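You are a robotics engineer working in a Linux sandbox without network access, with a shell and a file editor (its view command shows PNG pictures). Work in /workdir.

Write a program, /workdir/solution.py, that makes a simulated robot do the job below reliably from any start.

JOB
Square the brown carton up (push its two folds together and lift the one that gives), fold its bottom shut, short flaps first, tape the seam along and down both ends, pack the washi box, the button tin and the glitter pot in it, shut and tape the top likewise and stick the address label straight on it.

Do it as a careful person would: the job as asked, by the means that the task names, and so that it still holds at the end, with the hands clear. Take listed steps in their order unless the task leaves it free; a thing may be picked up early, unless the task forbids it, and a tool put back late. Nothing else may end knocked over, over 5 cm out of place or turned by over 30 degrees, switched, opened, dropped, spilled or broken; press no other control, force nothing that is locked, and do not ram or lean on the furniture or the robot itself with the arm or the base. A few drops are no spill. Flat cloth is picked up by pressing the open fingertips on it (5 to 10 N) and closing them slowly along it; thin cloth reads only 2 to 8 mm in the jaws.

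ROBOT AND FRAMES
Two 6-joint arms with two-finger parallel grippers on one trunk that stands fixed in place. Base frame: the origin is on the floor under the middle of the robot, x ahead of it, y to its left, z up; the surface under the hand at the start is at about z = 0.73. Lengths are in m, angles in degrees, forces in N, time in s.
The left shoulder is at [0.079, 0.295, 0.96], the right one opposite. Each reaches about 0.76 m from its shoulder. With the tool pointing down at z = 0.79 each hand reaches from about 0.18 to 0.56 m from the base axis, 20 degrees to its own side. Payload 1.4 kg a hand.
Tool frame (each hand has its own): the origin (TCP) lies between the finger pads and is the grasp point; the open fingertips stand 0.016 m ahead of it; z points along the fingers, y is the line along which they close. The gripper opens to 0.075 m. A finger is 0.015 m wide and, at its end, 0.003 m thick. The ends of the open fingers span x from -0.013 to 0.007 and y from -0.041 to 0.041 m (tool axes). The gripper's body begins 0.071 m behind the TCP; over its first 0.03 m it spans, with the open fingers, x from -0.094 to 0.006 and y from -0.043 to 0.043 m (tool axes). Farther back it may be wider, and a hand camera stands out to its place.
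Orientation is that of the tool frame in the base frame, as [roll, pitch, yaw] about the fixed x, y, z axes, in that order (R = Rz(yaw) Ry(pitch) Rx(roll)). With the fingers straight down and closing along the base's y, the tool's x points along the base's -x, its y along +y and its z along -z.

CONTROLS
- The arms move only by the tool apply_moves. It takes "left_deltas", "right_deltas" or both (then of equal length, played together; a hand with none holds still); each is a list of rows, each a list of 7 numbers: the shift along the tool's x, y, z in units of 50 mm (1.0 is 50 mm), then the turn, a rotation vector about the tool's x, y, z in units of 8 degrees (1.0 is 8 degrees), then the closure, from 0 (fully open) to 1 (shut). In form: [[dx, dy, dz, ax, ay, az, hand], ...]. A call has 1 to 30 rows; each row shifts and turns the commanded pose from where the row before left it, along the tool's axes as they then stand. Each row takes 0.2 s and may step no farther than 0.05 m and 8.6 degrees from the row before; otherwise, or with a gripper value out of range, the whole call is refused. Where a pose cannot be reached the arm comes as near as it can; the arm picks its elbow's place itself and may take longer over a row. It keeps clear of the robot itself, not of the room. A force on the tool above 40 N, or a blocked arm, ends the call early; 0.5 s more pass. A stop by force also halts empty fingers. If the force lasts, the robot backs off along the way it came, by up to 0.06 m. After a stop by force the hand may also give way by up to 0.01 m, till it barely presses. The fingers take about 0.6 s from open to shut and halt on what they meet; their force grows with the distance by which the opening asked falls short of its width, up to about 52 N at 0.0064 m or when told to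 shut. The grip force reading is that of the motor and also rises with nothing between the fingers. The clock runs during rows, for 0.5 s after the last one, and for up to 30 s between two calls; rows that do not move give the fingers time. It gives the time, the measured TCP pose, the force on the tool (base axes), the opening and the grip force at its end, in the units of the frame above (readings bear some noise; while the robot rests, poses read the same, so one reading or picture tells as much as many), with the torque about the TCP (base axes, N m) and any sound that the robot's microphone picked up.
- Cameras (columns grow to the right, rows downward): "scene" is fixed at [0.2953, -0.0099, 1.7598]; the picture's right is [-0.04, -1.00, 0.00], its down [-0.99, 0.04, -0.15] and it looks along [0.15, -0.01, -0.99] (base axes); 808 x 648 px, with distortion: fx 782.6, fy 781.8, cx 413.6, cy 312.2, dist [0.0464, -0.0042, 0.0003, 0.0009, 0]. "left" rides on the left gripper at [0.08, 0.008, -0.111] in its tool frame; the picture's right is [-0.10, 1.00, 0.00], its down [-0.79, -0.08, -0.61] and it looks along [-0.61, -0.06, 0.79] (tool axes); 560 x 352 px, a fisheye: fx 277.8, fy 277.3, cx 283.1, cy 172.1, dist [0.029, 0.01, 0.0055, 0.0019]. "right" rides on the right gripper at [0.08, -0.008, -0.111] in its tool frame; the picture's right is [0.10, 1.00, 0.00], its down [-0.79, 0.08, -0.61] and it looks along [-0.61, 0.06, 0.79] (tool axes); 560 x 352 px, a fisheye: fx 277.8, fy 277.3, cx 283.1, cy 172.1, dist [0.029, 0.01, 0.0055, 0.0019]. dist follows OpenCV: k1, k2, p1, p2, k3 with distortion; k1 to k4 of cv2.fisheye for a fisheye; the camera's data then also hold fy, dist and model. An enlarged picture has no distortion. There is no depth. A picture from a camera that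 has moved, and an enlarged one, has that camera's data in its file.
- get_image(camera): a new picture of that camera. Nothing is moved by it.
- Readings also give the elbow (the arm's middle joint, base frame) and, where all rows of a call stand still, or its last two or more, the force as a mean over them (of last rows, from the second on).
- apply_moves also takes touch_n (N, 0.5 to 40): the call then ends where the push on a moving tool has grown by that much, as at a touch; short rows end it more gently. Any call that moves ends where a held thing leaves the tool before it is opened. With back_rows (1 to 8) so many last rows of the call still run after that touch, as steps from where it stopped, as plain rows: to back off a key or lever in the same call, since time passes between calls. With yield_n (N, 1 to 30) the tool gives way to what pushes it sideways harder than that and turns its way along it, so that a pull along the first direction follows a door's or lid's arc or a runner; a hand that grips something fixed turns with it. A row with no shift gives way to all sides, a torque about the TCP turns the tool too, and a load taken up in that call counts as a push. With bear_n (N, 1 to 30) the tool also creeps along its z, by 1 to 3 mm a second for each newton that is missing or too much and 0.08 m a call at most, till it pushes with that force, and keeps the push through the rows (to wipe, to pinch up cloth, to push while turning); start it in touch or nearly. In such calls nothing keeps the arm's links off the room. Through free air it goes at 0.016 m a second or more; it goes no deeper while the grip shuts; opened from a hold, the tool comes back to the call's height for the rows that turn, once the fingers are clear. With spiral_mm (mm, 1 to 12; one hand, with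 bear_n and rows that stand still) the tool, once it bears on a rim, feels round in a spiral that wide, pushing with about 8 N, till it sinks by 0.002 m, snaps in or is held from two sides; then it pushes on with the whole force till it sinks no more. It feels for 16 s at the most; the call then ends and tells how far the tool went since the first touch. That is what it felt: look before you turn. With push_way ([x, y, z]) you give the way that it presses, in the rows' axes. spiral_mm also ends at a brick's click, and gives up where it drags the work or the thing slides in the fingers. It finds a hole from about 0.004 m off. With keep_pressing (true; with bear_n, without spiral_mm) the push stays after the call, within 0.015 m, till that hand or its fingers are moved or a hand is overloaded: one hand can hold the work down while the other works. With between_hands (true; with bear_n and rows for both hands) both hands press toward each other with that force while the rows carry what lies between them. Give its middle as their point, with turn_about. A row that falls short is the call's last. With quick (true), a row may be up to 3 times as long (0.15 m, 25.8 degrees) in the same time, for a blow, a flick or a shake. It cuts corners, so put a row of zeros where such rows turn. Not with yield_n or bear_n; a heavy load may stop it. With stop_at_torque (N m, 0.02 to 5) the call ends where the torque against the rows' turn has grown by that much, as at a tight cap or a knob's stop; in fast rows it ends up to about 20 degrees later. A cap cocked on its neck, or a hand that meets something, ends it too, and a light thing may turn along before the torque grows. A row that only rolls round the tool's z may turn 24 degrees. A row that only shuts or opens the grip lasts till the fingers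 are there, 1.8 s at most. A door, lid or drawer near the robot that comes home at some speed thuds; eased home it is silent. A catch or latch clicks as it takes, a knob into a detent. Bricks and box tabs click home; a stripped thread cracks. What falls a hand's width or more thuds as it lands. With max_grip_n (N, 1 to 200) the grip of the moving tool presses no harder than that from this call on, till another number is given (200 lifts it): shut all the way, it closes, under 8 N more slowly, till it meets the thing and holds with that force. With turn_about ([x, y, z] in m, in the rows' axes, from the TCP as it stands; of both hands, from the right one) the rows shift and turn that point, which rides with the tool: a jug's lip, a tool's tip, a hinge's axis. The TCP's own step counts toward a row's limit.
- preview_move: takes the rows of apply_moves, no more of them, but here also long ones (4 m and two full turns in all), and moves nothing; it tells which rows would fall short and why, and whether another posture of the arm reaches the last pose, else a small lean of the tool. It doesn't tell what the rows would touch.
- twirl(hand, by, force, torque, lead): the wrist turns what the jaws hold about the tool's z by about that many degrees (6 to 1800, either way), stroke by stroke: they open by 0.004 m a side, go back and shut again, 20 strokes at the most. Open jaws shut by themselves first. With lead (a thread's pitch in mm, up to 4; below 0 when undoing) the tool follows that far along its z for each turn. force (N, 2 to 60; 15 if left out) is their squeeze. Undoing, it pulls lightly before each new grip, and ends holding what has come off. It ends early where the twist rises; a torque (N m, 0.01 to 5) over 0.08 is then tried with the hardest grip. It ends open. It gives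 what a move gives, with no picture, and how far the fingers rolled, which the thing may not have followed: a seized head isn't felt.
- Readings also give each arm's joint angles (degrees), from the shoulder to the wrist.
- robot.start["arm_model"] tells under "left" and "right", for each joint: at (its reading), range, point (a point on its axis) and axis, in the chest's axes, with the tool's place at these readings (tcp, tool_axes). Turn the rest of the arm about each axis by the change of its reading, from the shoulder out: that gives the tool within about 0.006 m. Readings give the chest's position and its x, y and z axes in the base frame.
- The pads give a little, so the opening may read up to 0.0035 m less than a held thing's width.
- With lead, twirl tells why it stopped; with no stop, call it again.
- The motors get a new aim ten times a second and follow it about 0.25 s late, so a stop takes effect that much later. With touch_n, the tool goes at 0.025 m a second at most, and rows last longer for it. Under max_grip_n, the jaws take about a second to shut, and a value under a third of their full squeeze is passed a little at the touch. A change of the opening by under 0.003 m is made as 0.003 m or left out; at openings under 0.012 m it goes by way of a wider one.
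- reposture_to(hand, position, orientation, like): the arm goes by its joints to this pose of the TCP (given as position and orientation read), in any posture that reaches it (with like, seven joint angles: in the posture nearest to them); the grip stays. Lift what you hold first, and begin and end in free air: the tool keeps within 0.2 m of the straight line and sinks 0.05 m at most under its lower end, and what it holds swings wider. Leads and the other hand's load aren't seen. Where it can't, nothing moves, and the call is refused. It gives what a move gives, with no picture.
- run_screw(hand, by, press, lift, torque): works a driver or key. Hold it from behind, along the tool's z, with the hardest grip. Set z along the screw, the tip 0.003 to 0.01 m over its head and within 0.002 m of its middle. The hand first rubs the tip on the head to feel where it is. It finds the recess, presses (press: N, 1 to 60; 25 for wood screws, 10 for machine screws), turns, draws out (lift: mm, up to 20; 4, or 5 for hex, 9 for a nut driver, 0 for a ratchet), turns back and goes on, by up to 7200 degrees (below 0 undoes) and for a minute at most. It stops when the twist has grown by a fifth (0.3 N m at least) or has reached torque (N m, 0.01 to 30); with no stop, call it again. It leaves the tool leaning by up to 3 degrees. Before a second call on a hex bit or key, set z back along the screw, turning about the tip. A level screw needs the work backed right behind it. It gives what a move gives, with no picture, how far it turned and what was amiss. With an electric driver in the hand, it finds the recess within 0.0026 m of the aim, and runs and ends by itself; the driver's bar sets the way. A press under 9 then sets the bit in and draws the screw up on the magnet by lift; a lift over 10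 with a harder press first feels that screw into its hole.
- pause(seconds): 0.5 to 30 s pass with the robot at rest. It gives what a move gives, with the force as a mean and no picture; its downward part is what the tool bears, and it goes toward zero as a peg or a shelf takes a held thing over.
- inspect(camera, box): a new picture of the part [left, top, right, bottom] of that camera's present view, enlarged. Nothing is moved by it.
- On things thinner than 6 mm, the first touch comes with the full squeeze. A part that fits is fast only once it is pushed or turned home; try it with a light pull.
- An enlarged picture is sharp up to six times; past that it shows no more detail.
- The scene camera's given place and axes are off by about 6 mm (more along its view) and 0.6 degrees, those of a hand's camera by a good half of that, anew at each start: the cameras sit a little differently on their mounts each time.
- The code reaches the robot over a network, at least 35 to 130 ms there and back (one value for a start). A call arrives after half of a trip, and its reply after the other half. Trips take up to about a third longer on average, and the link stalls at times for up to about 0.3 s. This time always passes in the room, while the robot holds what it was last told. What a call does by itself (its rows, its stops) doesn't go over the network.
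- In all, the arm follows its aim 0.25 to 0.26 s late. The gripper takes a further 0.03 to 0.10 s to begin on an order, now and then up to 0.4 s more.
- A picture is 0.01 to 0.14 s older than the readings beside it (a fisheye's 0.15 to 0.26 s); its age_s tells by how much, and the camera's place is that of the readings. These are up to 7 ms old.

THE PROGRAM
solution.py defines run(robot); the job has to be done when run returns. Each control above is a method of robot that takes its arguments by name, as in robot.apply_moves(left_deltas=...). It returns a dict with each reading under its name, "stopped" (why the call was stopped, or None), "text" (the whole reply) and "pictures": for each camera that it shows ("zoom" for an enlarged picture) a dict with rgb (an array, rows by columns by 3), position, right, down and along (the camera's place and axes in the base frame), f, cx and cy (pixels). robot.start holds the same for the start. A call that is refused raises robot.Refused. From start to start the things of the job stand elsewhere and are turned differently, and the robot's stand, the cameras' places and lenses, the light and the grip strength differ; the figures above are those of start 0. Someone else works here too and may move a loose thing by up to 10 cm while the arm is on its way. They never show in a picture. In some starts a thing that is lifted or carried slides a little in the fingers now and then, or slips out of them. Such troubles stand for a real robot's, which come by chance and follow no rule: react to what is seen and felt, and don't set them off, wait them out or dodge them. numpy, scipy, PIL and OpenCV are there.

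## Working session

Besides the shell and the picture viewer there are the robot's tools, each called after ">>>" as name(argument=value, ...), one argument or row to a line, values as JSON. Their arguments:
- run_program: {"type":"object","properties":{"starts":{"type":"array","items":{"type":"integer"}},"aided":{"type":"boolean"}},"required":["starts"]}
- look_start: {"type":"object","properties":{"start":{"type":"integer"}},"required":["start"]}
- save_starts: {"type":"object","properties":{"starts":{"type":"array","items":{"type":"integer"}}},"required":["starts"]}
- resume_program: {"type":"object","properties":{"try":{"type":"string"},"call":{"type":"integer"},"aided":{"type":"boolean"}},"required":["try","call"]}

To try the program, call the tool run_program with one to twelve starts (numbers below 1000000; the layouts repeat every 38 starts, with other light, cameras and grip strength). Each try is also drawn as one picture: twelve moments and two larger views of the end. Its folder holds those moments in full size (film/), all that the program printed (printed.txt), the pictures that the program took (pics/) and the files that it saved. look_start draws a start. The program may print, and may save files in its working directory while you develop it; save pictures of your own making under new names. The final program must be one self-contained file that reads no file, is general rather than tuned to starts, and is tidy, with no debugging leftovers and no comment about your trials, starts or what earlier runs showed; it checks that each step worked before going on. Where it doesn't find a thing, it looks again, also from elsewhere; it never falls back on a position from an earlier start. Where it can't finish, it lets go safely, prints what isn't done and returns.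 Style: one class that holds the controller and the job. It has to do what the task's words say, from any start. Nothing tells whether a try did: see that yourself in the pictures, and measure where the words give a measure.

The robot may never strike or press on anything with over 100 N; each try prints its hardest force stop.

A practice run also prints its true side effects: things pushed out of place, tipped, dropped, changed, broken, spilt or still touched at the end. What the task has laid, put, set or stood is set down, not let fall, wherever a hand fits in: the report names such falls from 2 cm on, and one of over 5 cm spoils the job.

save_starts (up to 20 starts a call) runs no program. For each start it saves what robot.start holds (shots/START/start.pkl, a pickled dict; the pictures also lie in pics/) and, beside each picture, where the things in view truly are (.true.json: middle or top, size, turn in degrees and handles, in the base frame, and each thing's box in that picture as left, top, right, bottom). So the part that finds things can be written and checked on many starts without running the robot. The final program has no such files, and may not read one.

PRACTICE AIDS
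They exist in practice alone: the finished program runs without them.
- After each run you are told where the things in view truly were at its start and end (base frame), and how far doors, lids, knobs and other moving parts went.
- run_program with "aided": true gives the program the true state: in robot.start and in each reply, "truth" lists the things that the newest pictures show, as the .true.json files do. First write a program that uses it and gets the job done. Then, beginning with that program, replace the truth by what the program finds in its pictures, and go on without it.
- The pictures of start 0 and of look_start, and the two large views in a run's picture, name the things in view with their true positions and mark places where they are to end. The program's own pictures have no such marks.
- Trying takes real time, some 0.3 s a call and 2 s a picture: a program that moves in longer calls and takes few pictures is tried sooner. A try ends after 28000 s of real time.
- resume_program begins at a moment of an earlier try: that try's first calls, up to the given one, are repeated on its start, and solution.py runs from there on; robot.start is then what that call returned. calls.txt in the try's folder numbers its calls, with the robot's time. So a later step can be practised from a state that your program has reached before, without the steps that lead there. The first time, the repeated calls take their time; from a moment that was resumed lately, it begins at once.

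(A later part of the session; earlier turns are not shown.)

```bash
cd /workdir && cat src/50_tape.py src/60_pack.py
```

```text
    # The tape gun

    def gun_grasp(self, gun, hold, up=0, back=0):
        """The pose that holds the lying gun by its handle. hold gives the tool's axes in those of the gun."""
        return gun.handle + turn(Z, gun.yaw) @ (GUN_GRIP - back * X) + up * Z, turn(Z, gun.yaw) @ hold

    def best_hold(self, *places, back=0):
        """A hold with which the right hand reaches the gun at each of these places, or None."""
        def worth(hold):
            poses = [self.gun_grasp(place, hold, up, back) for place in places for up in (0, 0.08)]
            return min(min(margin('right', *pose), 500 * clearance(*pose, self.others()), 8) for pose in poses)

        leans = (25, 10, 35, -5, -20, -33, -45)[:7 if back else 5]
        hold = max((turn(Y, -lean) @ turn(Z, roll) @ DOWN for roll in (0, 180) for lean in leans), key=worth)
        return hold if worth(hold) > 0 else None

    def gun_lies_at(self, place):
        return (np.linalg.norm(self.gun.handle - place.handle) < 0.03 and abs(wrap(self.gun.yaw - place.yaw)) < 12
                and self.gun.stance == place.stance)

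    def grip_gun(self, hold, back=0, force=200):
        """Closes the fingers on the gun's handle, so far back from the usual spot."""
        expected = self.gun
        self.closure['right'] = OPEN
        self.travel('right', *self.gun_grasp(expected, hold, 0.08, back))
        self.trim('right')
        seen = fit_gun(self.glance('right'), expected)
        self.gun = seen or expected
        if not (seen and self.gun_lies_at(expected)):
            raise InterruptedError('the tape gun is not where it was')
        self.gun_home = self.gun_home or seen
        self.move(0.015, right=[self.gun_grasp(seen, hold, up, back) for up in (0.05, self.gun_rest.handle[2] - seen.handle[2])])
        self.grip(force, right=SHUT)
        if abs(self.now['right_opening'] - HANDLE_WIDTH) > 0.006:
            self.grip(right=OPEN)
            raise InterruptedError('the fingers missed the handle of the tape gun')

    def take_gun(self, hold):
        self.grip_gun(hold)
        self.hold, self.load['right'] = hold, (hold.T @ (GUN_MIDDLE - GUN_GRIP), GUN_WEIGHT * Z)
        self.shift(0.015, right=0.05 * Z)

    def skim(self, pose):
        """Carries the gun to a pose by the arm's joints, low over the table and without swinging out to the left."""
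        outline = (GUN_OUTLINE - GUN_GRIP) @ self.hold
        way = [tool_pose('right', angles) for angles in np.linspace(*(joints('right', *end)[0] for end in (self.goal['right'], pose)), 7)]
        bounds = np.array([(0, position[1] + (outline @ axes[1]).max(), position[2] + (outline @ axes[2]).min()) for position, axes in way])
        wanted = np.linspace(bounds[0], bounds[-1], 7)
        wanted[1:-1, 1] = np.minimum(bounds[1:-1, 1], wanted[:, 1].max() - 0.015)
        self.sag['right'] = 0 * Z, np.eye(3)
        self.move(0.045, 8, right=[(position + shift, axes) for (position, axes), shift in zip(way, wanted - bounds)][1:])

    def lay_gun(self, place):
        self.pivot['right'] = FINGERTIP * Z
        self.skim(self.gun_grasp(place, self.hold, 0.045))
        self.trim('right')
        self.move(0.008, right=self.gun_grasp(place, self.hold, 0.005))
        self.load['right'] = 0 * Z, 0 * Z
        self.move(0.004, 2, right=self.gun_grasp(place, self.hold))
        self.grip(right=OPEN)
        self.gun, self.hold = place, None
        self.shift(right=0.12 * Z)

    def turn_gun_over(self, hold):
        """Lifts the gun loosely by the end of its handle till it hangs, and lowers it onto its other side."""
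        def propped(nose, angle, up=0):
            return self.gun_grasp(self.gun_rest, other, 0.25 * sin(angle) + up, 0.27 * cos(angle) - nose)

        other = CARRYING_HOLD if hold[0, 0] > 0 else TAPING_HOLD
        self.grip_gun(hold, HANDLE_END, 15)
        position, axes = self.goal['right']
        inward = flat(BASE['right'] - position)
        self.move(0.012, right=(position + 0.29 * Z + inward * max(1 - 0.4 / np.linalg.norm(inward), 0), axes))
        self.swing(right=propped(0.05, 90, 0.04))
        self.wait(2)
        self.move(0.01, right=[propped(*stage) for stage in ((0.05, 90), (0.05, 70), (0.05, 50), (0.07, 35), (0.14, 15), (0.205, 0))])
        self.grip(right=OPEN)
        self.gun = self.gun_rest
        self.lift(0.12, 'right')

    def draw_gun(self):
        """Presses on the gun's roll, and tips the gun over where it stands on edge or else draws it into reach."""
        roll, plate = gun_point(self.gun, GUN_ROLL), -gun_axes(self.gun)[:, 2]
        if abs(plate[2]) < 0.5:
            by = 0.08 * plate * (1 if roll[0] + 0.15 * plate[0] > self.edge and distance(roll + 0.12 * plate, self.things['leaflet']) else -1)
            self.drag('right', roll + ROLL_RADIUS * Z, by, 0, 5)
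        else:
            by = np.array([max(0.36 - self.gun.handle[0], self.edge + 0.08 - roll[0]), -0.6 - self.gun.handle[1], 0])
            self.drag('right', roll + 0.025 * Z, by, 0, 16)
        self.gun = self.gun._replace(handle=self.gun.handle + by)

    def bring_gun(self, place):
        """Sees to it that the gun lies at a place, the right way up."""
        def carry():
            if self.gun.stance == 'flat' and (hold := self.best_hold(self.gun, place)) is not None:
                self.take_gun(hold)
                self.lay_gun(place)
            elif self.gun.stance == 'flipped' and (hold := self.best_hold(self.gun, back=HANDLE_END)) is not None:
                self.turn_gun_over(hold)
            else:
                self.draw_gun()

        def there():
            self.find_gun()
            return self.gun_lies_at(place)

        if not there():
            self.insist('moving the tape gun', carry, there, 10)

    def roller_at(self, across, along, up):
        """The tool pose that puts the middle of the hanging gun's roller at a point by the seam."""
        gun = turn(Z, self.yaw) @ turn(X, 20) @ axes_from(-X, -Z)
        return self.at(across, along, up) + gun @ (GUN_GRIP - ROLLER), gun @ TAPING_HOLD

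    def hold_down(self):
        """Presses both long flaps shut under the open left fingers, and looks how far the carton has swayed."""
        axes = slanting('left', 48, -1, self.yaw) @ turn(Z, 180)
        self.closure['left'] = OPEN
        self.swing(left=tip(self.at(0, 0.07, 0.1), axes), right=PARKED['right'])
        self.move(left=tip(self.at(0, 0.07, 0.06), axes))
        self.trim('left')
        self.move(0.008, left=tip(self.at(0, 0.07, 0.03), axes))
        for force in (20, 25, 30):
            self.move(0.008, left=(*tip(self.at(0, 0.07, 0), axes), -force * Z))
            if self.now['left_contact_force'][2] > 19:
                break
        self.middle, self.yaw = fit_held_carton(self.look(self.middle, 0.45), self.middle, self.yaw, self.level)

    def roller_reading(self):
        """Where the roller is read to be, from the middle of the carton's rim."""
        return (self.tip_of('right') - self.middle) @ turn(Z, self.yaw)

    def roll(self, along, up, inward=0, down=0, step=0.005):
        """Takes the roller to a point, pushing with these forces, and steers it back toward its track."""
        push = inward * turn(Z, self.yaw) @ Y - down * Z
        self.move(step, right=(*self.roller_at(self.track + self.steer, along, up), push))
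        self.steer += 0.4 * (self.track - self.roller_reading()[0]) * (inward > 0)

    def roll_up_end(self):
        """Rolls up the carton's end and over its edge. Returns where along the seam the roller met the end."""
        end = -HALF_LENGTH - ROLLER_RADIUS
        self.skim(self.roller_at(0, end - 0.05, TABLE + 0.05 - self.level))
        self.move(right=self.roller_at(self.track, end - 0.035, -0.058))
        self.trim('right')
        self.steer = -0.003
        self.roll(end, -0.058, 12, step=0.008)
        self.roll(end, -0.024, 12)
        end = self.roller_reading()[1] - 0.011
        for up in np.arange(-0.014, 0.025, 0.006):
            self.roll(end, up, 9)
            if self.roller_reading()[1] > end + 0.028:
                return end
        raise InterruptedError('the roller did not get over the edge')

    def roll_along_seam(self, end):
        """Presses the roller onto the seam, rolls it back nearly to the edge and then on past the middle."""
        self.steer = 0.007
        self.roll(end + 0.035, self.roller_reading()[2], step=0.012)
        self.roll(end + 0.035, ROLLER_RADIUS - 0.004, 3, 12, 0.008)
        top = np.clip(self.roller_reading()[2], 0, 0.02) - 0.004
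        for along in np.arange(0.027, 0.005, -0.005):
            if self.roller_reading()[1] > end + 0.03:
                self.roll(end + along, top, 3, 12)
        for along in np.linspace(end + 0.06, 0.025, 4):
            self.steer -= 0.003
            self.roll(along, top, 3, 12, 0.007)
            if self.lag('right')[2] < -0.012:
                raise InterruptedError('the roller ran off the carton')

    def tape_half(self):
        """Rolls tape up the right end of the carton and along the seam past the middle, then tears it off."""
        self.hold_down()
        self.take_gun(TAPING_HOLD)
        self.pivot['right'] = TAPING_HOLD.T @ (ROLLER - GUN_GRIP)
        self.roll_along_seam(self.roll_up_end())
        self.move(0.015, right=[(*self.roller_at(0, 0.02, 0.04), 0 * Z), self.roller_at(0, -0.02, 0.1)])
        self.move(right=[self.roller_at(0, -HALF_LENGTH - aside, up) for aside, up in (
            (-0.06, 0.045), (0.03, 0.045), (0.062, 0), (0.062, TABLE + 0.05 - self.level))])
        self.lay_gun(self.gun_rest)
        self.lift(0.1, 'left')

    def half_taped(self):
        """Whether tape runs without a gap up the right end and along the shut seam to its middle."""
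        def cover(camera, start, end):
            way = np.arange(start, end, 0.002)
            points = grid(np.arange(-0.06, 0.061, 0.002), np.maximum(way, 0) - HALF_LENGTH, np.minimum(way, 0))
            return tape_cover(camera, self.middle + points @ turn(Z, self.yaw).T)

        scene = self.find_carton()
        side = self.peek('right', self.at(0, -HALF_LENGTH, -0.01), self.at(-0.01, -HALF_LENGTH - 0.16, 0.11))
        return cover(side, -0.036, 0.026) > 0.92 and max(cover(camera, 0.015, HALF_LENGTH) for camera in (side, scene)) > 0.95

    # The goods

    def others(self, name=None):
        return [block for other, block in self.things.items() if other != name]

    def grasp(self, thing, yaw, lean):
        """The pose that takes a thing by its sides, the camera toward yaw + 180 and lowered by the lean."""
        length, width, height = thing.size
        offset = [0.45 * (width - length), 0, FINGERTIP * cos(lean) - 0.011 - 0.2 * height]
        return thing.top + turn(Z, yaw) @ offset, leaning('left', 0, lean, yaw)

    def best_grasp(self, hand, name, thing, leans):
        """Worth, yaw and lean of the best way to take a thing. The worth is below zero where there is none."""
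        def worth(yaw, lean):
            position, axes = self.grasp(thing, yaw, lean)
            reach = min(margin(hand, position + up * Z, axes) for up in (0, 0.07)) - 2
            return reach if reach < 0 else min(1.5 * reach, 1000 * clearance(position, axes, blocks) - 5, 20) * (1 - abs(lean) / 150)

        blocks = self.others(name)
        yaws = range(-180, 180, 12) if thing.size[0] == thing.size[1] else (thing.yaw, thing.yaw + 180)
        return max((worth(yaw, lean), yaw, lean) for yaw in yaws for lean in leans)

    def take(self, hand, name, yaw, lean):
        """Lifts a thing a little. False where it turns out to lie elsewhere."""
        thing = self.things[name]
        position, axes = self.grasp(thing, yaw, lean)
        self.closure[hand] = OPEN
        self.travel(hand, position + 0.065 * Z, axes)
        self.trim(hand)
        seen = fit_thing(self.glance(hand), name, thing.top, 0.12)
        if not seen:
            raise InterruptedError(f'the {name} is not where it was')
        if np.linalg.norm(seen.top - thing.top) > 0.025 or abs(wrap(seen.yaw - thing.yaw, 180)) > 12:
            self.things[name] = seen
            return False
        self.move(0.012, **{hand: [(position + seen.top - thing.top + up * Z, axes) for up in (0.045, 0)]})
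        self.grip(12, **{hand: SHUT})
        self.shift(0.015, **{hand: 0.07 * Z})
        if min(abs(self.now[hand + '_opening'] - width) for width in GOODS[name]) > 0.007:
            self.shift(0.015, **{hand: -0.07 * Z})
            self.grip(**{hand: OPEN})
            raise InterruptedError(f'the fingers missed the {name}')
        return True

    def travel(self, hand, position, axes):
        """Goes to a pose by way of a height that clears the open carton."""
        self.rise(hand)
        self.swing(**{hand: (np.r_[position[:2], self.ceiling(position)], axes)})
        if self.ceiling(position) > position[2]:
            self.move(**{hand: (position, axes)})

    def rise(self, *hands):
        for hand in hands:
            height = self.ceiling(self.goal[hand][0]) - self.goal[hand][0][2]
            if height > 0:
                self.lift(height, hand)

    def ceiling(self, position):
        near = distance(np.r_[position[:2], TABLE], self.things['carton'])
        return max(position[2], np.interp(near, [0.1, 0.2], [self.things['carton'].top[2] + 0.07, 0.9]), 0.9)

    def set_down(self, hand, pose):
        """Lowers a held thing from a little above a pose, lets go of it and draws the hand up."""
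        self.move(0.015, **{hand: (pose[0] + 0.02 * Z, pose[1])})
        self.trim(hand)
        self.move(0.006, **{hand: (pose[0] - 0.002 * Z, pose[1])})
        self.grip(**{hand: 1 - (self.now[hand + '_opening'] + 0.013) / 0.075})
        self.shift(0.015, **{hand: 0.055 * Z})

    def free_spot(self, hand, name, lean):
        """Where a hand at this lean can put a thing so that the right hand can take it for the carton."""
        best = 0, None, None
        for x in self.place[0] + np.arange(-0.05, 0.11, 0.035):
            for y in np.arange(-0.145, -0.04, 0.02):
                for yaw in range(-120, 121, 30):
                    spot = Block(np.array([x, y, TABLE + GOODS[name][2]]), yaw, GOODS[name])
                    position, axes = self.grasp(spot, yaw, lean)
                    worth = min(1.5 * margin(hand, position + 0.07 * Z, axes) - 3, 1.5 * margin(hand, position, axes) - 3,
                                1000 * clearance(position, axes, self.others(name)) - 5, 25,
                                1000 * min(distance(spot.top, block) for block in self.others(name)) - 500 * spot.size[0] - 15)
                    if worth > best[0]:
                        worth = min(worth, self.best_grasp('right', name, spot, [SLOTS[name][2]])[0])
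                        best = max(best, (worth, spot, yaw), key=lambda choice: choice[0])
        return best[1:]

    def bring_near(self, hand, name, yaw, lean):
        """Moves a thing to where the right hand reaches it with the fingers down."""
        spot, turned = self.free_spot(hand, name, lean)
        if spot is None:
            raise RuntimeError(f'there is no room for the {name} beside the carton')
        if self.take(hand, name, yaw, lean):
            position, axes = self.grasp(spot, turned, lean)
            self.travel(hand, position + 0.06 * Z, axes)
            self.set_down(hand, (position, axes))
            self.things[name] = spot

    def drag(self, hand, top, by, roll, force):
        """Presses the fingertips on the top of a thing and draws it along."""
        position, axes = pressing(hand, top, roll)
        self.closure[hand] = SHUT
        self.travel(hand, position + 0.03 * Z, axes)
        self.trim(hand)
        self.move(0.008, **{hand: [(position, axes)] + [(*pressing(hand, top + part * by, roll), -force * Z) for part in (0, 0.33, 0.67, 1)]})
        self.move(**{hand: (*pressing(hand, top + by + 0.05 * Z, roll), 0 * Z)})

    def draw_near(self, name):
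        """Draws a thing that no hand can take toward the left arm."""
        def worth(by, roll):
            way = [thing.top + part * by for part in (0, 0.33, 0.67, 1)]
            room = min(min(distance(point, block) for point in way[1:] for block in blocks) - thing.size[0] / 2,
                       *(clearance(*pressing('left', point, roll), blocks) for point in way))
            return 4 * min(room, 0.015) - max(np.linalg.norm(flat(way[-1] - BASE['left'])), 0.5) - 0.1 * np.linalg.norm(by)

        thing, blocks = self.things[name], self.others(name)
        ways = product((length * turn(Z, heading) @ X for length in (0.05, 0.1, 0.15, 0.2) for heading in range(90, 271, 15)), (-90, 90))
        self.drag('left', thing.top, *max(ways, key=lambda way: worth(*way)), 7)

    def put_in(self, name, yaw):
        """Takes a thing with the right hand and sets it on the carton's floor."""
        across, along, lean = SLOTS[name]

        def over(across, along, up):
            spot = Block(self.at(across, along, 0) * [1, 1, 0] + (FLOOR + GOODS[name][2] + up) * Z, 0, GOODS[name])
            return self.grasp(spot, self.yaw - 90, lean)

        entry = 0.8 * along - 0.007
        if not self.take('right', name, yaw, lean):
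            return False
        self.travel('right', *over(0, entry, 0.19))
        self.trim('right')
        self.move(0.02, right=[over(0, entry, 0.07), over(across, along, 0.055)])
        self.set_down('right', over(across, along, 0))
        self.move(0.02, right=[over(0, entry, 0.08), over(0, entry, 0.19)])
        return True

    def is_packed(self, name):
        """Looks into the carton for a thing."""
        camera = self.peek('right', self.at(0, 0, -WALL), self.at(0, -0.03, 0.27))
        seen = fit_thing(camera, name, np.r_[self.middle[:2], FLOOR + GOODS[name][2]], HALF_LENGTH, True)
        return bool(seen) and distance(seen.top, self.things['carton']) == 0

    def advance(self, name):
        """Takes a thing one step toward the carton. True where that step has put it in."""
        thing = self.things[name]
        worth, yaw, _ = self.best_grasp('right', name, thing, [SLOTS[name][2]])
        if worth > 3:
            return self.put_in(name, yaw)
        (worth, yaw, lean), hand = max((self.best_grasp(hand, name, thing, range(20, 45, 6)), hand) for hand in HANDS)
        if worth > 0:
            self.bring_near(hand, name, yaw, lean)
        else:
            self.draw_near(name)
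        return False

    def pack(self, name):
        for _ in range(10):
            try:
                self.find_carton()
                if not self.advance(name):
                    self.rise(*HANDS)
                    continue
            except InterruptedError:
                self.recover()
            if not self.is_packed(name):
                self.find_thing(name)
                if distance(self.things[name].top, self.things['carton']) > 0:
                    continue
            del self.things[name]
            return
        raise RuntimeError(f'the {name} is not in the carton')
```

```bash
cd /workdir && cat src/70_label.py src/80_job.py; cat dev/wrap.py; cat dev/mk2.sh dev/keep.sh dev/sm dev/drops
```

```text
    # The label

    def pinch(self, middle, yaw, way, tilt, shift=0 * Z):
        """The pose that holds a label by its free end, which points toward yaw - 90, shifted in the label's axes.

        way tells from how far round the side the fingers come, how steeply, and which way the camera points."""
        side, slope, flip = way
        frame = turn(Z, yaw)
        axes = frame @ turn(Y, -slope * np.sign(side)) @ turn(X, -tilt) @ turn(Z, side) @ axes_from(Y, flip * X)
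        return tip(middle + frame @ (shift + [0.018 * sin(side), -0.041 - 0.007 * abs(sin(side)), 0]), axes)

    def peeling(self, middle, yaw, way, tilt):
        """Poses above the label's free end, before it, on it, and on the way off the feeder."""
        back = -0.04 * turn(Z, way[0] / 2) @ Y
        return [self.pinch(middle, yaw, way, tilt, shift) for shift in (
            back + 0.09 * Z, back, 0 * Z, 0.02 * Z - 0.004 * Y, 0.05 * Z - 0.012 * Y, 0.1 * Z - 0.02 * Y)]

    def laying(self, middle, yaw, way):
        """Poses that lower the drooping label till its far half lies flat."""
        way = way[0], 5 * (abs(way[0]) > 45), way[2]
        return [self.pinch(middle, yaw, way, tilt, back * Y + up * Z) for back, up, tilt in (
            (0.02, 0.11, 15), (0.018, 0.06, 15), (0.012, 0.04, 20), (0.005, 0.022, 28), (0, 0.009, 33))]

    def dabbing(self, hand, point, up=0):
        return tip(point + up * Z, leaning(hand, 25, 10))

    def plan_laying(self, hand, way, place):
        """Cost, yaw and side of the seam of the best way to lay the label on the carton at a place."""
        other, choices = HANDS[hand == 'left'], [(np.inf, 0, 1)]
        for yaw in self.yaw + np.arange(0, 360, 15):
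            for flap in (np.sign(way[0]),) if abs(way[0]) > 25 else (1, -1):
                middle = np.r_[place[:2], UPRIGHT] + flap * LABEL_OFFSET * turn(Z, yaw) @ X
                poses, pin = self.laying(middle, yaw, way), self.dabbing(other, middle + 0.035 * turn(Z, yaw) @ Y)
                reach = min(margin(hand, *poses[0]), margin(hand, *poses[-1]), margin(other, *pin))
                if reach > 9 and SIDE[hand] * poses[-1][1][1, 2] < -0.3 and gap(poses[-1], pin) > 0.01 \
                        and clearance(*poses[-1], self.others('carton')) > 0.02:
                    choices.append((abs(wrap(yaw - self.yaw, 180)) / 10 - min(reach, 25) / 2, yaw, flap))
        return min(choices)

    def plan_label(self, middle, yaw):
        """The hand, way and tilt with which to take the label, and the carton's place and yaw for laying it."""
        ways = [(side, slope, flip) for side in range(-90, 91, 10) for slope in ((0, 8, 16, 24) if side else (0,))
                for flip in ((1, -1) if abs(side) < 25 else (np.sign(side),))]
        takes = []
        for hand in HANDS:
            for way in ways:
                for tilt in range(0, 61, 10):
                    reach = min(margin(hand, *pose) for pose in self.peeling(middle, yaw, way, tilt)[1:5])
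                    if reach > 4:
                        takes.append((0.4 * abs(way[0]) + max(0, tilt - 20) + 2 * way[1] - 2 * min(reach, 12), hand, way, tilt))
        for _, hand, way, tilt in sorted(takes):
            poses = self.peeling(middle, yaw, way, tilt)[1:3]
            for y in (self.place[1], -0.25, -0.33):
                place = np.array([self.place[0], y, TABLE])
                carton = Block(place + WALL * Z, 0, (0.25, 0.25, WALL))
                if min(clearance(*pose, [carton, self.things['leaflet'], self.things['wall']]) for pose in poses) > 0.02:
                    cost, turned, flap = self.plan_laying(hand, way, place)
                    if cost < np.inf:
                        return hand, way, tilt, place, turned, flap
        raise RuntimeError('the label is out of reach')

    def peel_label(self, hand, way, tilt):
        self.find_label()
        poses = self.peeling(*self.label, way, tilt)
        self.closure[hand] = 0.47
        self.travel(hand, *poses[0])
        self.move(0.02, **{hand: poses[1]})
        self.trim(hand)
        self.trim(hand)
        self.move(0.008, **{hand: poses[2]})
        self.grip(**{hand: SHUT})
        self.move(0.008, **{hand: poses[3:]})

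    def lay_label(self, hand, way, yaw, flap):
        """Lays the label on a long flap, pins it with the other hand and lets go."""
        other, yaw = HANDS[hand == 'left'], yaw + wrap(self.yaw - yaw, 180)
        frame = turn(Z, yaw)
        middle = self.middle + 0.004 * Z + flap * LABEL_OFFSET * frame @ X
        poses = self.laying(middle, yaw, way)
        self.travel(hand, *poses[0])
        self.move(0.015, **{hand: poses[1]})
        self.trim(hand)
        self.move(0.008, **{hand: poses[2:]})
        for _ in range(3):
            seen, turned = fit_label(self.look(middle, 0.3), middle, yaw) or (middle, yaw)
            if abs(turned - yaw) < 2 and np.linalg.norm(seen - middle) < 0.006:
                break
            position, axes = self.goal[hand]
            back = turn(Z, yaw - turned)
            self.move(0.008, 3, **{hand: (middle + back @ (position - seen), back @ axes)})
        pin = middle + 0.035 * frame @ Y
        self.closure[other] = SHUT
        self.travel(other, *self.dabbing(other, pin, 0.04))
        self.trim(other)
        self.move(0.008, **{other: [self.dabbing(other, pin), (*self.dabbing(other, pin), -12 * Z)]})
        self.grip(**{hand: 0.85})
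        self.shift(0.008, **{hand: frame @ [0, -0.04, 0.012]})
        self.shift(**{hand: frame @ [0, -0.03, 0.08]})
        self.park(hand)
        self.press_label(other, middle, frame)

    def press_label(self, hand, middle, frame):
        """Dabs the label down all over, from its pinned end on."""
        dabs = [(*self.dabbing(hand, middle + 0.035 * frame @ Y, 0.014), 0 * Z)]
        for row, along in enumerate(np.linspace(0.046, -0.046, 6)):
            for across in np.array([-0.024, 0, 0.024]) * (-1) ** row:
                point = middle + frame @ [across, along, 0]
                dabs += [(*self.dabbing(hand, point, up), -force * Z) for up, force in ((0.014, 0), (0, 12), (0, 12), (0.014, 0))]
        self.move(0.012, **{hand: dabs})
        self.shift(**{hand: 0.08 * Z})

    def stick_label(self):
        self.find_label()
        hand, way, tilt, place, yaw, flap = self.plan_label(*self.label)
        self.arrange(self.place, wrap(yaw - self.yaw, 180))
        self.arrange(place, wrap(yaw - self.yaw, 180))
        self.peel_label(hand, way, tilt)
        self.lay_label(hand, way, yaw, flap)

    # The job

    def recover(self):
        """Draws the hands back after a stop, and puts down the tape gun where it is still held."""
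        for _ in range(4):
            self.sag = {hand: (np.zeros(3), np.eye(3)) for hand in HANDS}
            try:
                if self.hold is not None and self.now['right_opening'] > 0.01:
                    self.lift(0.08, *HANDS)
                    self.swing(right=self.gun_grasp(self.gun_rest, self.hold, 0.1))
                    self.lay_gun(self.gun_rest)
                self.hold, self.pivot['right'], self.load['right'] = None, FINGERTIP * Z, (0 * Z, 0 * Z)
                self.lift(0.1, *HANDS)
                return self.park()
            except InterruptedError:
                continue

    def insist(self, what, step, done, tries=4):
        """Repeats a step till a look shows that it has worked."""
        for _ in range(tries):
            try:
                step()
            except InterruptedError:
                self.recover()
            if done():
                return
        raise RuntimeError(f'{what} did not work')

    def find_goods(self):
        """Looks where the feeder and the goods that are not yet packed are."""
        self.find_label()
        for name in GOODS.keys() & self.things.keys():
            self.find_thing(name)

    def prepare(self):
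        """Looks the table over, chooses the work place and clears the tape gun from it."""
        self.survey()
        self.gun = self.gun_rest = gun_at(np.clip(self.edge + 0.07, 0.3, 0.4), -0.65, 24)
        self.label = np.array([self.edge + 0.27, 0.2, LABEL_HEIGHT]), 0
        self.find_label()
        mat = feeder_parts(*self.label)[0]
        self.things.update({name: Block(mat.top + size[2] * Z, 0, size) for name, size in GOODS.items()},
                           carton=Block(np.array([self.edge + 0.18, -0.24, TABLE]), 0, (0, 0, 0)))
        self.find_carton(LYING)
        self.calibrate()
        self.find_goods()
        nearest = min(self.things[name].top[1] - np.hypot(*self.things[name].size[:2]) / 2 for name in (*GOODS, 'feeder'))
        front = np.array([self.edge, np.clip(nearest - 0.19, -0.21, -0.15), TABLE])
        self.place = np.r_[np.clip(min(max(self.edge + 0.15, 0.435), self.edge + distance(front, self.things['leaflet']) - 0.2), 0.405, 0.47), front[1:]]
        self.bring_gun(self.gun_rest)

    def work_on_carton(self, what, step, done, *levels):
        """Repeats a step till a look at the carton shows that it has worked."""
        self.insist(what, step, lambda: self.find_carton(*levels) and done())

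    def open_carton(self):
        self.find_carton()
        self.work_on_carton('placing the flat carton', self.slide_flat, lambda: np.linalg.norm(self.middle - self.place) < 0.03 and abs(self.yaw) < 10)
        gaps = iter((0.018, 0.027, 0.014, 0.033))
        self.work_on_carton('squaring the carton', lambda: self.square_up(next(gaps)), lambda: self.shear > 70)
        self.work_on_carton('standing the carton up', self.stand_up, lambda: self.level == UPENDED, LYING, UPENDED)

    def fold(self):
        def squarely(step):
            if abs(self.yaw - 8) > 17 or np.linalg.norm((self.middle - self.place)[:2]) > 0.035:
                self.arrange(self.place, 8 - self.yaw)
            step()

        def short_flaps():
            if self.flaps[2:].max() > 3:
                self.spread_long_flaps()
                self.find_carton()
            squarely(self.fold_short_flaps)

        self.work_on_carton('folding the short flaps', lambda: squarely(short_flaps), lambda: self.flaps[:2].min() > 45)
        self.work_on_carton('folding the long flaps', lambda: squarely(self.fold_long_flaps), lambda: self.flaps[2:].min() > 35)

    def tape(self):
        """Tapes the seam from each end in turn. Where the tape does not take, the roller is run a little to either side."""
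        def attempt():
            self.bring_gun(self.gun_rest)
            self.find_carton()
            self.arrange(self.place, wrap(HEADING - self.yaw, 180))
            self.track = track + next(asides)
            self.tape_half()

        for by in (0, -180):
            self.arrange(self.place, wrap(HEADING - self.yaw, 180) + by)
            track, asides = self.track, iter((0, 0, 0.012, -0.012, 0, 0.024, -0.024, 0))
            self.insist('taping', attempt, self.half_taped, 8)

    def close_bottom(self):
        self.fold()
        self.tape()

    def turn_carton_over(self):
        self.arrange(self.place, wrap(HEADING - self.yaw, 180))
        self.work_on_carton('turning the carton over', lambda: self.turn_over(np.array([self.place[0], -0.34, TABLE])),
                            lambda: self.flaps.max() < 45, UPENDED, UPRIGHT)
        self.level = UPRIGHT

    def pack_goods(self):
        for name in GOODS:
            self.find_goods()
            self.pack(name)

    def close_top(self):
        self.find_carton()
        self.arrange(self.place, wrap(HEADING - self.yaw, 180))
        self.fold()
        self.tape()

    def put_gun_back(self):
        self.find_carton()
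        self.arrange(self.place, 0)
        self.bring_gun(self.gun_home)

    def work(self):
        steps = [self.prepare, self.open_carton, self.close_bottom, self.turn_carton_over, self.pack_goods, self.close_top,
                 self.stick_label, self.put_gun_back]
        try:
            while steps:
                steps[0]()
                steps.pop(0)
            self.park()
        except (RuntimeError, InterruptedError, self.robot.Refused) as trouble:
            print(f'Stopped because {trouble}. Not done:', ', '.join(step.__name__.replace('_', ' ') for step in steps))
            self.recover()

# ---------------------------------------------------------------- dev
import pickle, glob, copy
np.set_printoptions(precision=3,suppress=True,linewidth=220)
Gun.__reduce__=Block.__reduce__=lambda g:(tuple,(list(g),))
class Proxy:
    def __init__(s,robot,dev): s._r=robot;s._d=dev;s.start=robot.start;s.Refused=robot.Refused
    def __getattr__(s,k):
        f=getattr(s._r,k)
        def call(**kw):
            r=f(**kw);s._d.n+=1;s._d.after(k,kw,r);s._d.save();return r
        return call
SKIP={'robot','now','f','sf','n','start'}
class Dev(Packer):
    aided=True
    def __init__(s,robot,run=None,call=0,old=False):
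        s.n=call;ME[:]=[s];s._lf=open('looks.pkl','wb');s.f=open('log.txt','w');s.sf=open('state.pkl','wb');s.truth={};s.watch=True
        for t in robot.start.get('truth',[]): s.truth[t['name']]=t
        Packer.__init__(s,Proxy(robot,s))
        if run:
            f=open(glob.glob(f'/workdir/runs/{run}/state.pkl')[0],'rb');now=s.truth
            if 1:
                try:
                    while True:
                        n,d,r=pickle.load(f)
                        if n==call: s.__dict__.update(d);st=r
                except EOFError: pass
            if hasattr(s,'things'): s.things={n:Block(*q) for n,q in s.things.items()}
            for k in('gun','gun_rest','gun_home'):
                g=getattr(s,k,None)
                if g: setattr(s,k,gun_at(*g[0][:2],*g[1:]))
            s.truth.update(now if type(robot).__name__!='Fake' else {})
            if type(robot).__name__=='Fake': robot.set(s.aim);s.now=dict(robot.r)
    def save(s):
        pickle.dump((s.n,{k:({n:tuple(q) for n,q in v.items()} if k=='things' else v) for k,v in s.__dict__.items() if k not in SKIP and not k.startswith('_') and not callable(v)},{k:v for k,v in s.now.items() if k not in('pictures','text','truth','arm_model')}),s.sf);s.sf.flush()
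    def log(s,*a): print(*a,file=s.f,flush=True)
    def after(s,name,kw,r):
        for t in r.get('truth',[]): s.truth[t['name']]=t
        s._last=r.get('truth',[])
        if name in('get_image','inspect') and not s.fake(): s.note(name,kw,r)
        if name!='apply_moves': return s.log(f'{s.n:3d} {name}',*[v for v in kw.values()])
        import sys
        f=sys._getframe(2)
        while f.f_code.co_name in('play','move','swing','shift','grip','trim','through','lift'): last=f.f_code.co_name;f=f.f_back
        s.now=r
        for h in HANDS:
            if h+'_deltas' not in kw: continue
            p,R=s.pose(h);t=p+R@s.pivot[h];a=s.goal[h]
            s.log(f"{s.n:3d} {r['clock']:.0f} {f.f_code.co_name[:9]}:{last[:2]} {h[0]}",np.round(t*1000).astype(int),'e',np.round((t-a[0]-a[1]@s.pivot[h])*1000).astype(int),np.round(turn_vector(R@a[1].T)).astype(int),'F',np.round(r[h+'_contact_force']).astype(int),'o',round(r[h+'_opening']*1000),'m',round(margin(h,*s.aim[h])),r['stopped'] or '',*[f'{k[:70]}:{str(v)[:90]}' for k,v in r.items() if k not in('stopped','text','clock','truth','pictures','arm_model') and not k.startswith(('left_','right_','chest')) and 'allow' not in k and 'so far' not in k])
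        if s.watch and 'truth' in r: s.angles()
    def angles(s):
        T=s.truth;n=lambda k:round(T.get('brown carton '+k,{}).get('now',-999));t=T.get('brown carton',{})
        line=' '.join(map(str,['      wall',n('left wall'),'B',[n(k+' bottom flap') for k in('left','right','front','back')],'T',[n(k+' top flap') for k in('left','right','front','back')],T.get('brown carton inside',{}).get('top'),t.get('yaw'),t.get('tilt')])).replace(', ',',')
        if line!=getattr(s,'_line',''): s.log(line);s._line=line
    def fake(s): return type(s.robot._r).__name__=='Fake'
    def note(s,name,kw,r):
        import sys
        f=sys._getframe(2);names=[]
        while f and len(names)<6: names.append(f.f_code.co_name);f=f.f_back
        names=[n for n in names if n not in('look','glance','call','after','<lambda>','views','search')]
        pickle.dump(dict(n=s.n,by=names,cam=kw.get('camera'),kind=name,truth=r.get('truth'),all=copy.deepcopy(s.truth),pose={h:s.pose(h) for h in HANDS},opening={h:s.now[h+'_opening'] for h in HANDS},
            **{k:getattr(s,k,None) for k in('middle','yaw','place','gun','level','flaps','hold','wood','eye_error','label')},things={n:tuple(q) for n,q in s.things.items()}),s._lf);s._lf.flush()
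    def true_rim(s,z):
        c=[];T={t['name']:t for t in s._last};ref=s.truth['brown carton inside']['top'] if 'brown carton inside' in T else None
        if 'brown carton inside' in T: t=T['brown carton inside'];c=[(np.array(t['top']),t['yaw'])]
        W={n:np.array(t['centre']) for n,t in T.items() if n=='brown carton' or n.startswith('brown') and(n.endswith('wall') or n.endswith('flap'))}
        if ref is None: ref=np.mean(list(W.values()),0)
        for n,t in T.items():
            if n=='brown carton': yaw=t['yaw'];d=0.0817*turn(Z,yaw)@Y
            elif n.startswith('brown') and n.endswith('wall'):
                v=np.array(t['centre'])-t['pivot'];yaw=np.degrees(np.arctan2(v[1],v[0]));d=turn(Z,yaw)@Y*(0.0817 if 'back' in n else 0.1117);yaw+=0 if 'back' in n else 90
            else: continue
            c.append((min((np.array(t['centre'])+k*d for k in(1,-1)),key=lambda p:np.linalg.norm((p-ref)[:2])),yaw))
        if not c:
            for n,t in T.items():
                if n.endswith('flap') and('front' in n or 'back' in n) and t['pivot'][2]>z-0.02:
                    v=np.array(t['centre'])-t['pivot'];d=unit(v*[1,1,0]);c.append((np.array(t['pivot'])+0.0817*d,np.degrees(np.arctan2(d[1],d[0]))+90))
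        y0=c[0][1];return np.r_[np.mean([p for p,_ in c],0)[:2],z],wrap(y0+np.mean([wrap(y-y0,180) for _,y in c])+90,180)
    def seen(s): return {t['name']:t for t in getattr(s,'_last',[])}
    def find_carton(s,*levels):
        if s.fake():
            s.park();c=s.look();first=not hasattr(s,'level');s.level=levels[-1] if levels else s.level;t=s.truth.get('brown carton',{'centre':[.45,-.1],'yaw':-90})
            if s.level==LYING: s.middle,s.yaw=(np.r_[t['centre'][:2],TABLE],t['yaw']+90) if not hasattr(s,'_slid') else (s.place,0)
            else: s.middle=np.r_[(s.place if levels==(LYING,UPENDED) else s.things['carton'].top)[:2],s.level]
            s.shear=90;s.flaps=np.array([60,60,60,60.]) if hasattr(s,'_folded') else np.array([60,60,0,0.]);s.things['carton']=carton_block(s.middle,s.yaw,s.shear,s.flaps);return c
        c=Packer.find_carton(s,*levels);T=s.seen();e=''
        try:
            if s.level==LYING: t=T['brown carton'];m,y=np.array(t['centre']),t['yaw']+90
            else: m,y=s.true_rim(s.level)
            e=f'err {mm(s.middle-m)[:2]} {wrap(s.yaw-y,180):.1f}'
        except Exception: pass
        s.log('      carton',{LYING:'L',UPENDED:'B',UPRIGHT:'T'}[s.level],mm(s.middle)[:2],round(s.yaw),round(s.shear),s.flaps.astype(int),e);s.angles();return c
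    def slide_flat(s): Packer.slide_flat(s);s._slid=1
    def fold_long_flaps(s): Packer.fold_long_flaps(s);s._folded=1
    def turn_over(s,*a): Packer.turn_over(s,*a);s.__dict__.pop('_folded',0)
    def slide(s,place,by):
        a=Packer.slide(s,place,by)
        if s.fake(): s.yaw=wrap(s.yaw+a,180)
        return a
    def calibrate(s):
        Packer.calibrate(s);s.log('      eye',mm(s.eye_error),'edge',s.edge)
        if s.fake(): s.eye_error*=0
    def roll_up_end(s):
        try: return Packer.roll_up_end(s)
        except InterruptedError:
            if s.fake(): return -0.125
            raise
    def insist(s,what,step,*a):
        def st():
            try: step()
            except InterruptedError as e: s.log('      trouble',what,str(e)[:70]);raise
        Packer.insist(s,what,st,*a)
    def half_taped(s):
        COVER.clear();r=Packer.half_taped(s) or s.fake();s.log('      taped',r,COVER,mm(s.track));return r
    def find_label(s):
        if s.fake(): t=s.truth['address label'];s.search=lambda *a:(np.r_[t['centre'][:2],LABEL_HEIGHT],t['yaw'])
        Packer.find_label(s);t=s.seen().get('address label');s.log('      label',mm(s.label[0])[:2],round(s.label[1]),Q,*(('err',mm(s.label[0]-t['centre']),round(wrap(s.label[1]-t['yaw']),1)) if t else ()))
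    def find_thing(s,n):
        if s.fake():
            if not hasattr(s,'place'): t=s.truth[n];s.things[n]=Block(np.r_[t['centre'][:2],MAT+GOODS[n][2]],t['yaw'],GOODS[n])
        else: Packer.find_thing(s,n)
    def is_packed(s,n):
        r=Packer.is_packed(s,n) or s.fake();s.log('      packed',n,r);return r
    def draw_near(s,name):
        s.log('      draw near',name);Packer.draw_near(s,name)
        if s.fake(): print('draw',name);s.things[name]=s.things[name]._replace(top=s.tip_of('left')-0.05*Z)
    def plan_label(s,*a):
        r=Packer.plan_label(s,*a);s.log('      label plan',r)
        if s.fake(): print('label',r)
        return r
    def recover(s): s.log('      recover');Packer.recover(s)
    def go(s,*steps):
        try:
            for k in steps: getattr(s,k)() if isinstance(k,str) else k()
            s.park()
        except (RuntimeError,InterruptedError) as e: print('STOP',str(e)[:100]);s.recover()
        except Exception as e:
            import traceback;s.log(traceback.format_exc());print('CRASH',repr(e)[:150],traceback.extract_tb(e.__traceback__)[-1][1:3])
    def onward(s,first):
        A='prepare open_carton close_bottom turn_carton_over pack_goods close_top stick_label put_gun_back'.split();return A[A.index(first):]
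mm=lambda v:np.round(np.array(v)*1000).astype(int)
Q=0;COVER=[];ME=[]
def _wrap():
    g=globals();f0,f1,f2,f3=fit_solids,fit_thing,fit_label,tape_cover
    def solids(*a): r=f0(*a);g['Q']=round(float(r[1]),2);return r
    def thing(c,n,near,reach,*a):
        s=ME[0]
        if s.fake(): return s.things[n]
        b=f1(c,n,near,reach,*a);t=s.seen().get(n);s.log('      thing',n[:6],c.get('model','scene')[:5],b and mm(b.top)[:2],Q,*(('err',b and mm(b.top-t['centre']-GOODS[n][2]/2*Z),b and n[0]=='w' and round(wrap(b.yaw-t['yaw'],180)) or '',t.get('tilt') or '') if t else ()));return b
    def label(c,m,y):
        s=ME[0]
        if s.fake(): return m,y
        r=f2(c,m,y);t=s.seen().get('address label');s.log('      LABEL',r and (mm(r[0]-m)[:2],round(r[1]-y,1)),Q,*(('true',mm(t['centre']-m),round(wrap(t['yaw']-y,180),1),t.get('tilt')) if t else ()));return r
    def held(c,m,y,l,f=fit_held_carton):
        s=ME[0]
        if s.fake(): return m,y
        r=f(c,m,y,l);e=''
        try: t=s.true_rim(l);e=f'err {mm(r[0]-t[0])[:2]} {wrap(r[1]-t[1],180):.1f}'
        except Exception: pass
        s.log('      held',mm(r[0]-m)[:2],round(r[1]-y,1),e);return r
    g['fit_held_carton']=held
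    def gun(c,e,f=fit_gun):
        s=ME[0]
        if s.fake(): t=s.truth.get('red tape gun',{});return e if s.gun_home else gun_at(*t['handles'][0][:2],t['yaw']) if 'handles' in t else gun_at(0.456,-0.455,-21)
        r=f(c,e);t=s.seen().get('red tape gun',{})
        s.log('      gun',*((r.stance,mm(r.handle)[:2],round(r.yaw)) if r else ('None',)),*((('err',mm(r.handle-t['handles'][0]),round(wrap(r.yaw-t['yaw']))) if r else ('true',mm(t['handles'][0]),t['yaw']))+(t.get('tilt'),) if 'handles' in t else ()))
        if getattr(s,'cheat',0) and 'handles' in t:
            k=t.get('tilt',0);T=gun_at(*t['handles'][0][:2],t['yaw'],'flat' if k<45 else 'flipped' if k>135 else 'on its nose')
            if not r or np.linalg.norm(r.handle-T.handle)>.04 or abs(wrap(r.yaw-T.yaw))>15 or r.stance[:3]!=T.stance[:3]: s.log('      gun CHEAT');return T
        return r
    g['fit_gun']=gun
    def cover(c,p): r=f3(c,p);COVER.append(round(float(r),2));return r
    g.update(fit_solids=solids,fit_thing=thing,fit_label=label,tape_cover=cover)
_wrap()
#!/bin/bash
cd /workdir; cat src/[1-8]*.py dev/wrap.py - > solution.py; python3 dev/dry2.py
#!/bin/bash
# copy the pictures and look records of new runs to data/
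cd /workdir; mkdir -p data
for d in runs/*; do b=$(basename $d); [ -s $d/looks.pkl ] && [ -d $d/pics ] && [ ! -d data/$b ] && { mkdir data/$b; cp $d/looks.pkl $d/pics/* data/$b/; }; done; du -sh data
#!/bin/bash
# summary of a run's log: dev/sm 076_start13 [pattern]
cd /workdir; sed 's/\[ */[/g; s/  */ /g; s/-999/?/g; s/array//g; s/np.float64//g' runs/$1/log.txt | grep -E "${2:-^ (carton|trouble|held|eye|gun|taped|thing|packed|recover|draw|label|LABEL)|stopped|out of|leant}" | grep -v "recover:" | cut -c1-${3:-170}
#!/bin/bash
cd /workdir; for d in runs/$1_*; do s=$(basename $d); echo == $s; dev/sm $s "^ (DROP|trouble|gun (None|CHEAT|flipped|on))|stopped|drag:tr|turn_gun_:sw" 100 | sed 's/.*drag:tr.*/DRAG/; s/.*turn_gun_:sw.*/TURN/' | cut -c1-75 | uniq | tr '\n' ';' | sed 's/ DROP/\nDROP/g; s/ gun//g' | cut -c1-420; echo; done
```

```bash
cd /workdir && tail -5 solution.py && df -h . | tail -1 && du -sh runs data
```

```text
                raise InterruptedError('dropped')
            s.drop_in-=n
        Dev.play(s,poses,**k)
def run(robot):
    b=Drop(robot);b._rng=np.random.default_rng(int(abs(robot.start['right_position'][0])*1e4));b.go(*b.onward('prepare'))
/dev/vda        252G  5.2G   76G   7% /
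1.4G	runs
1.1G	data
```

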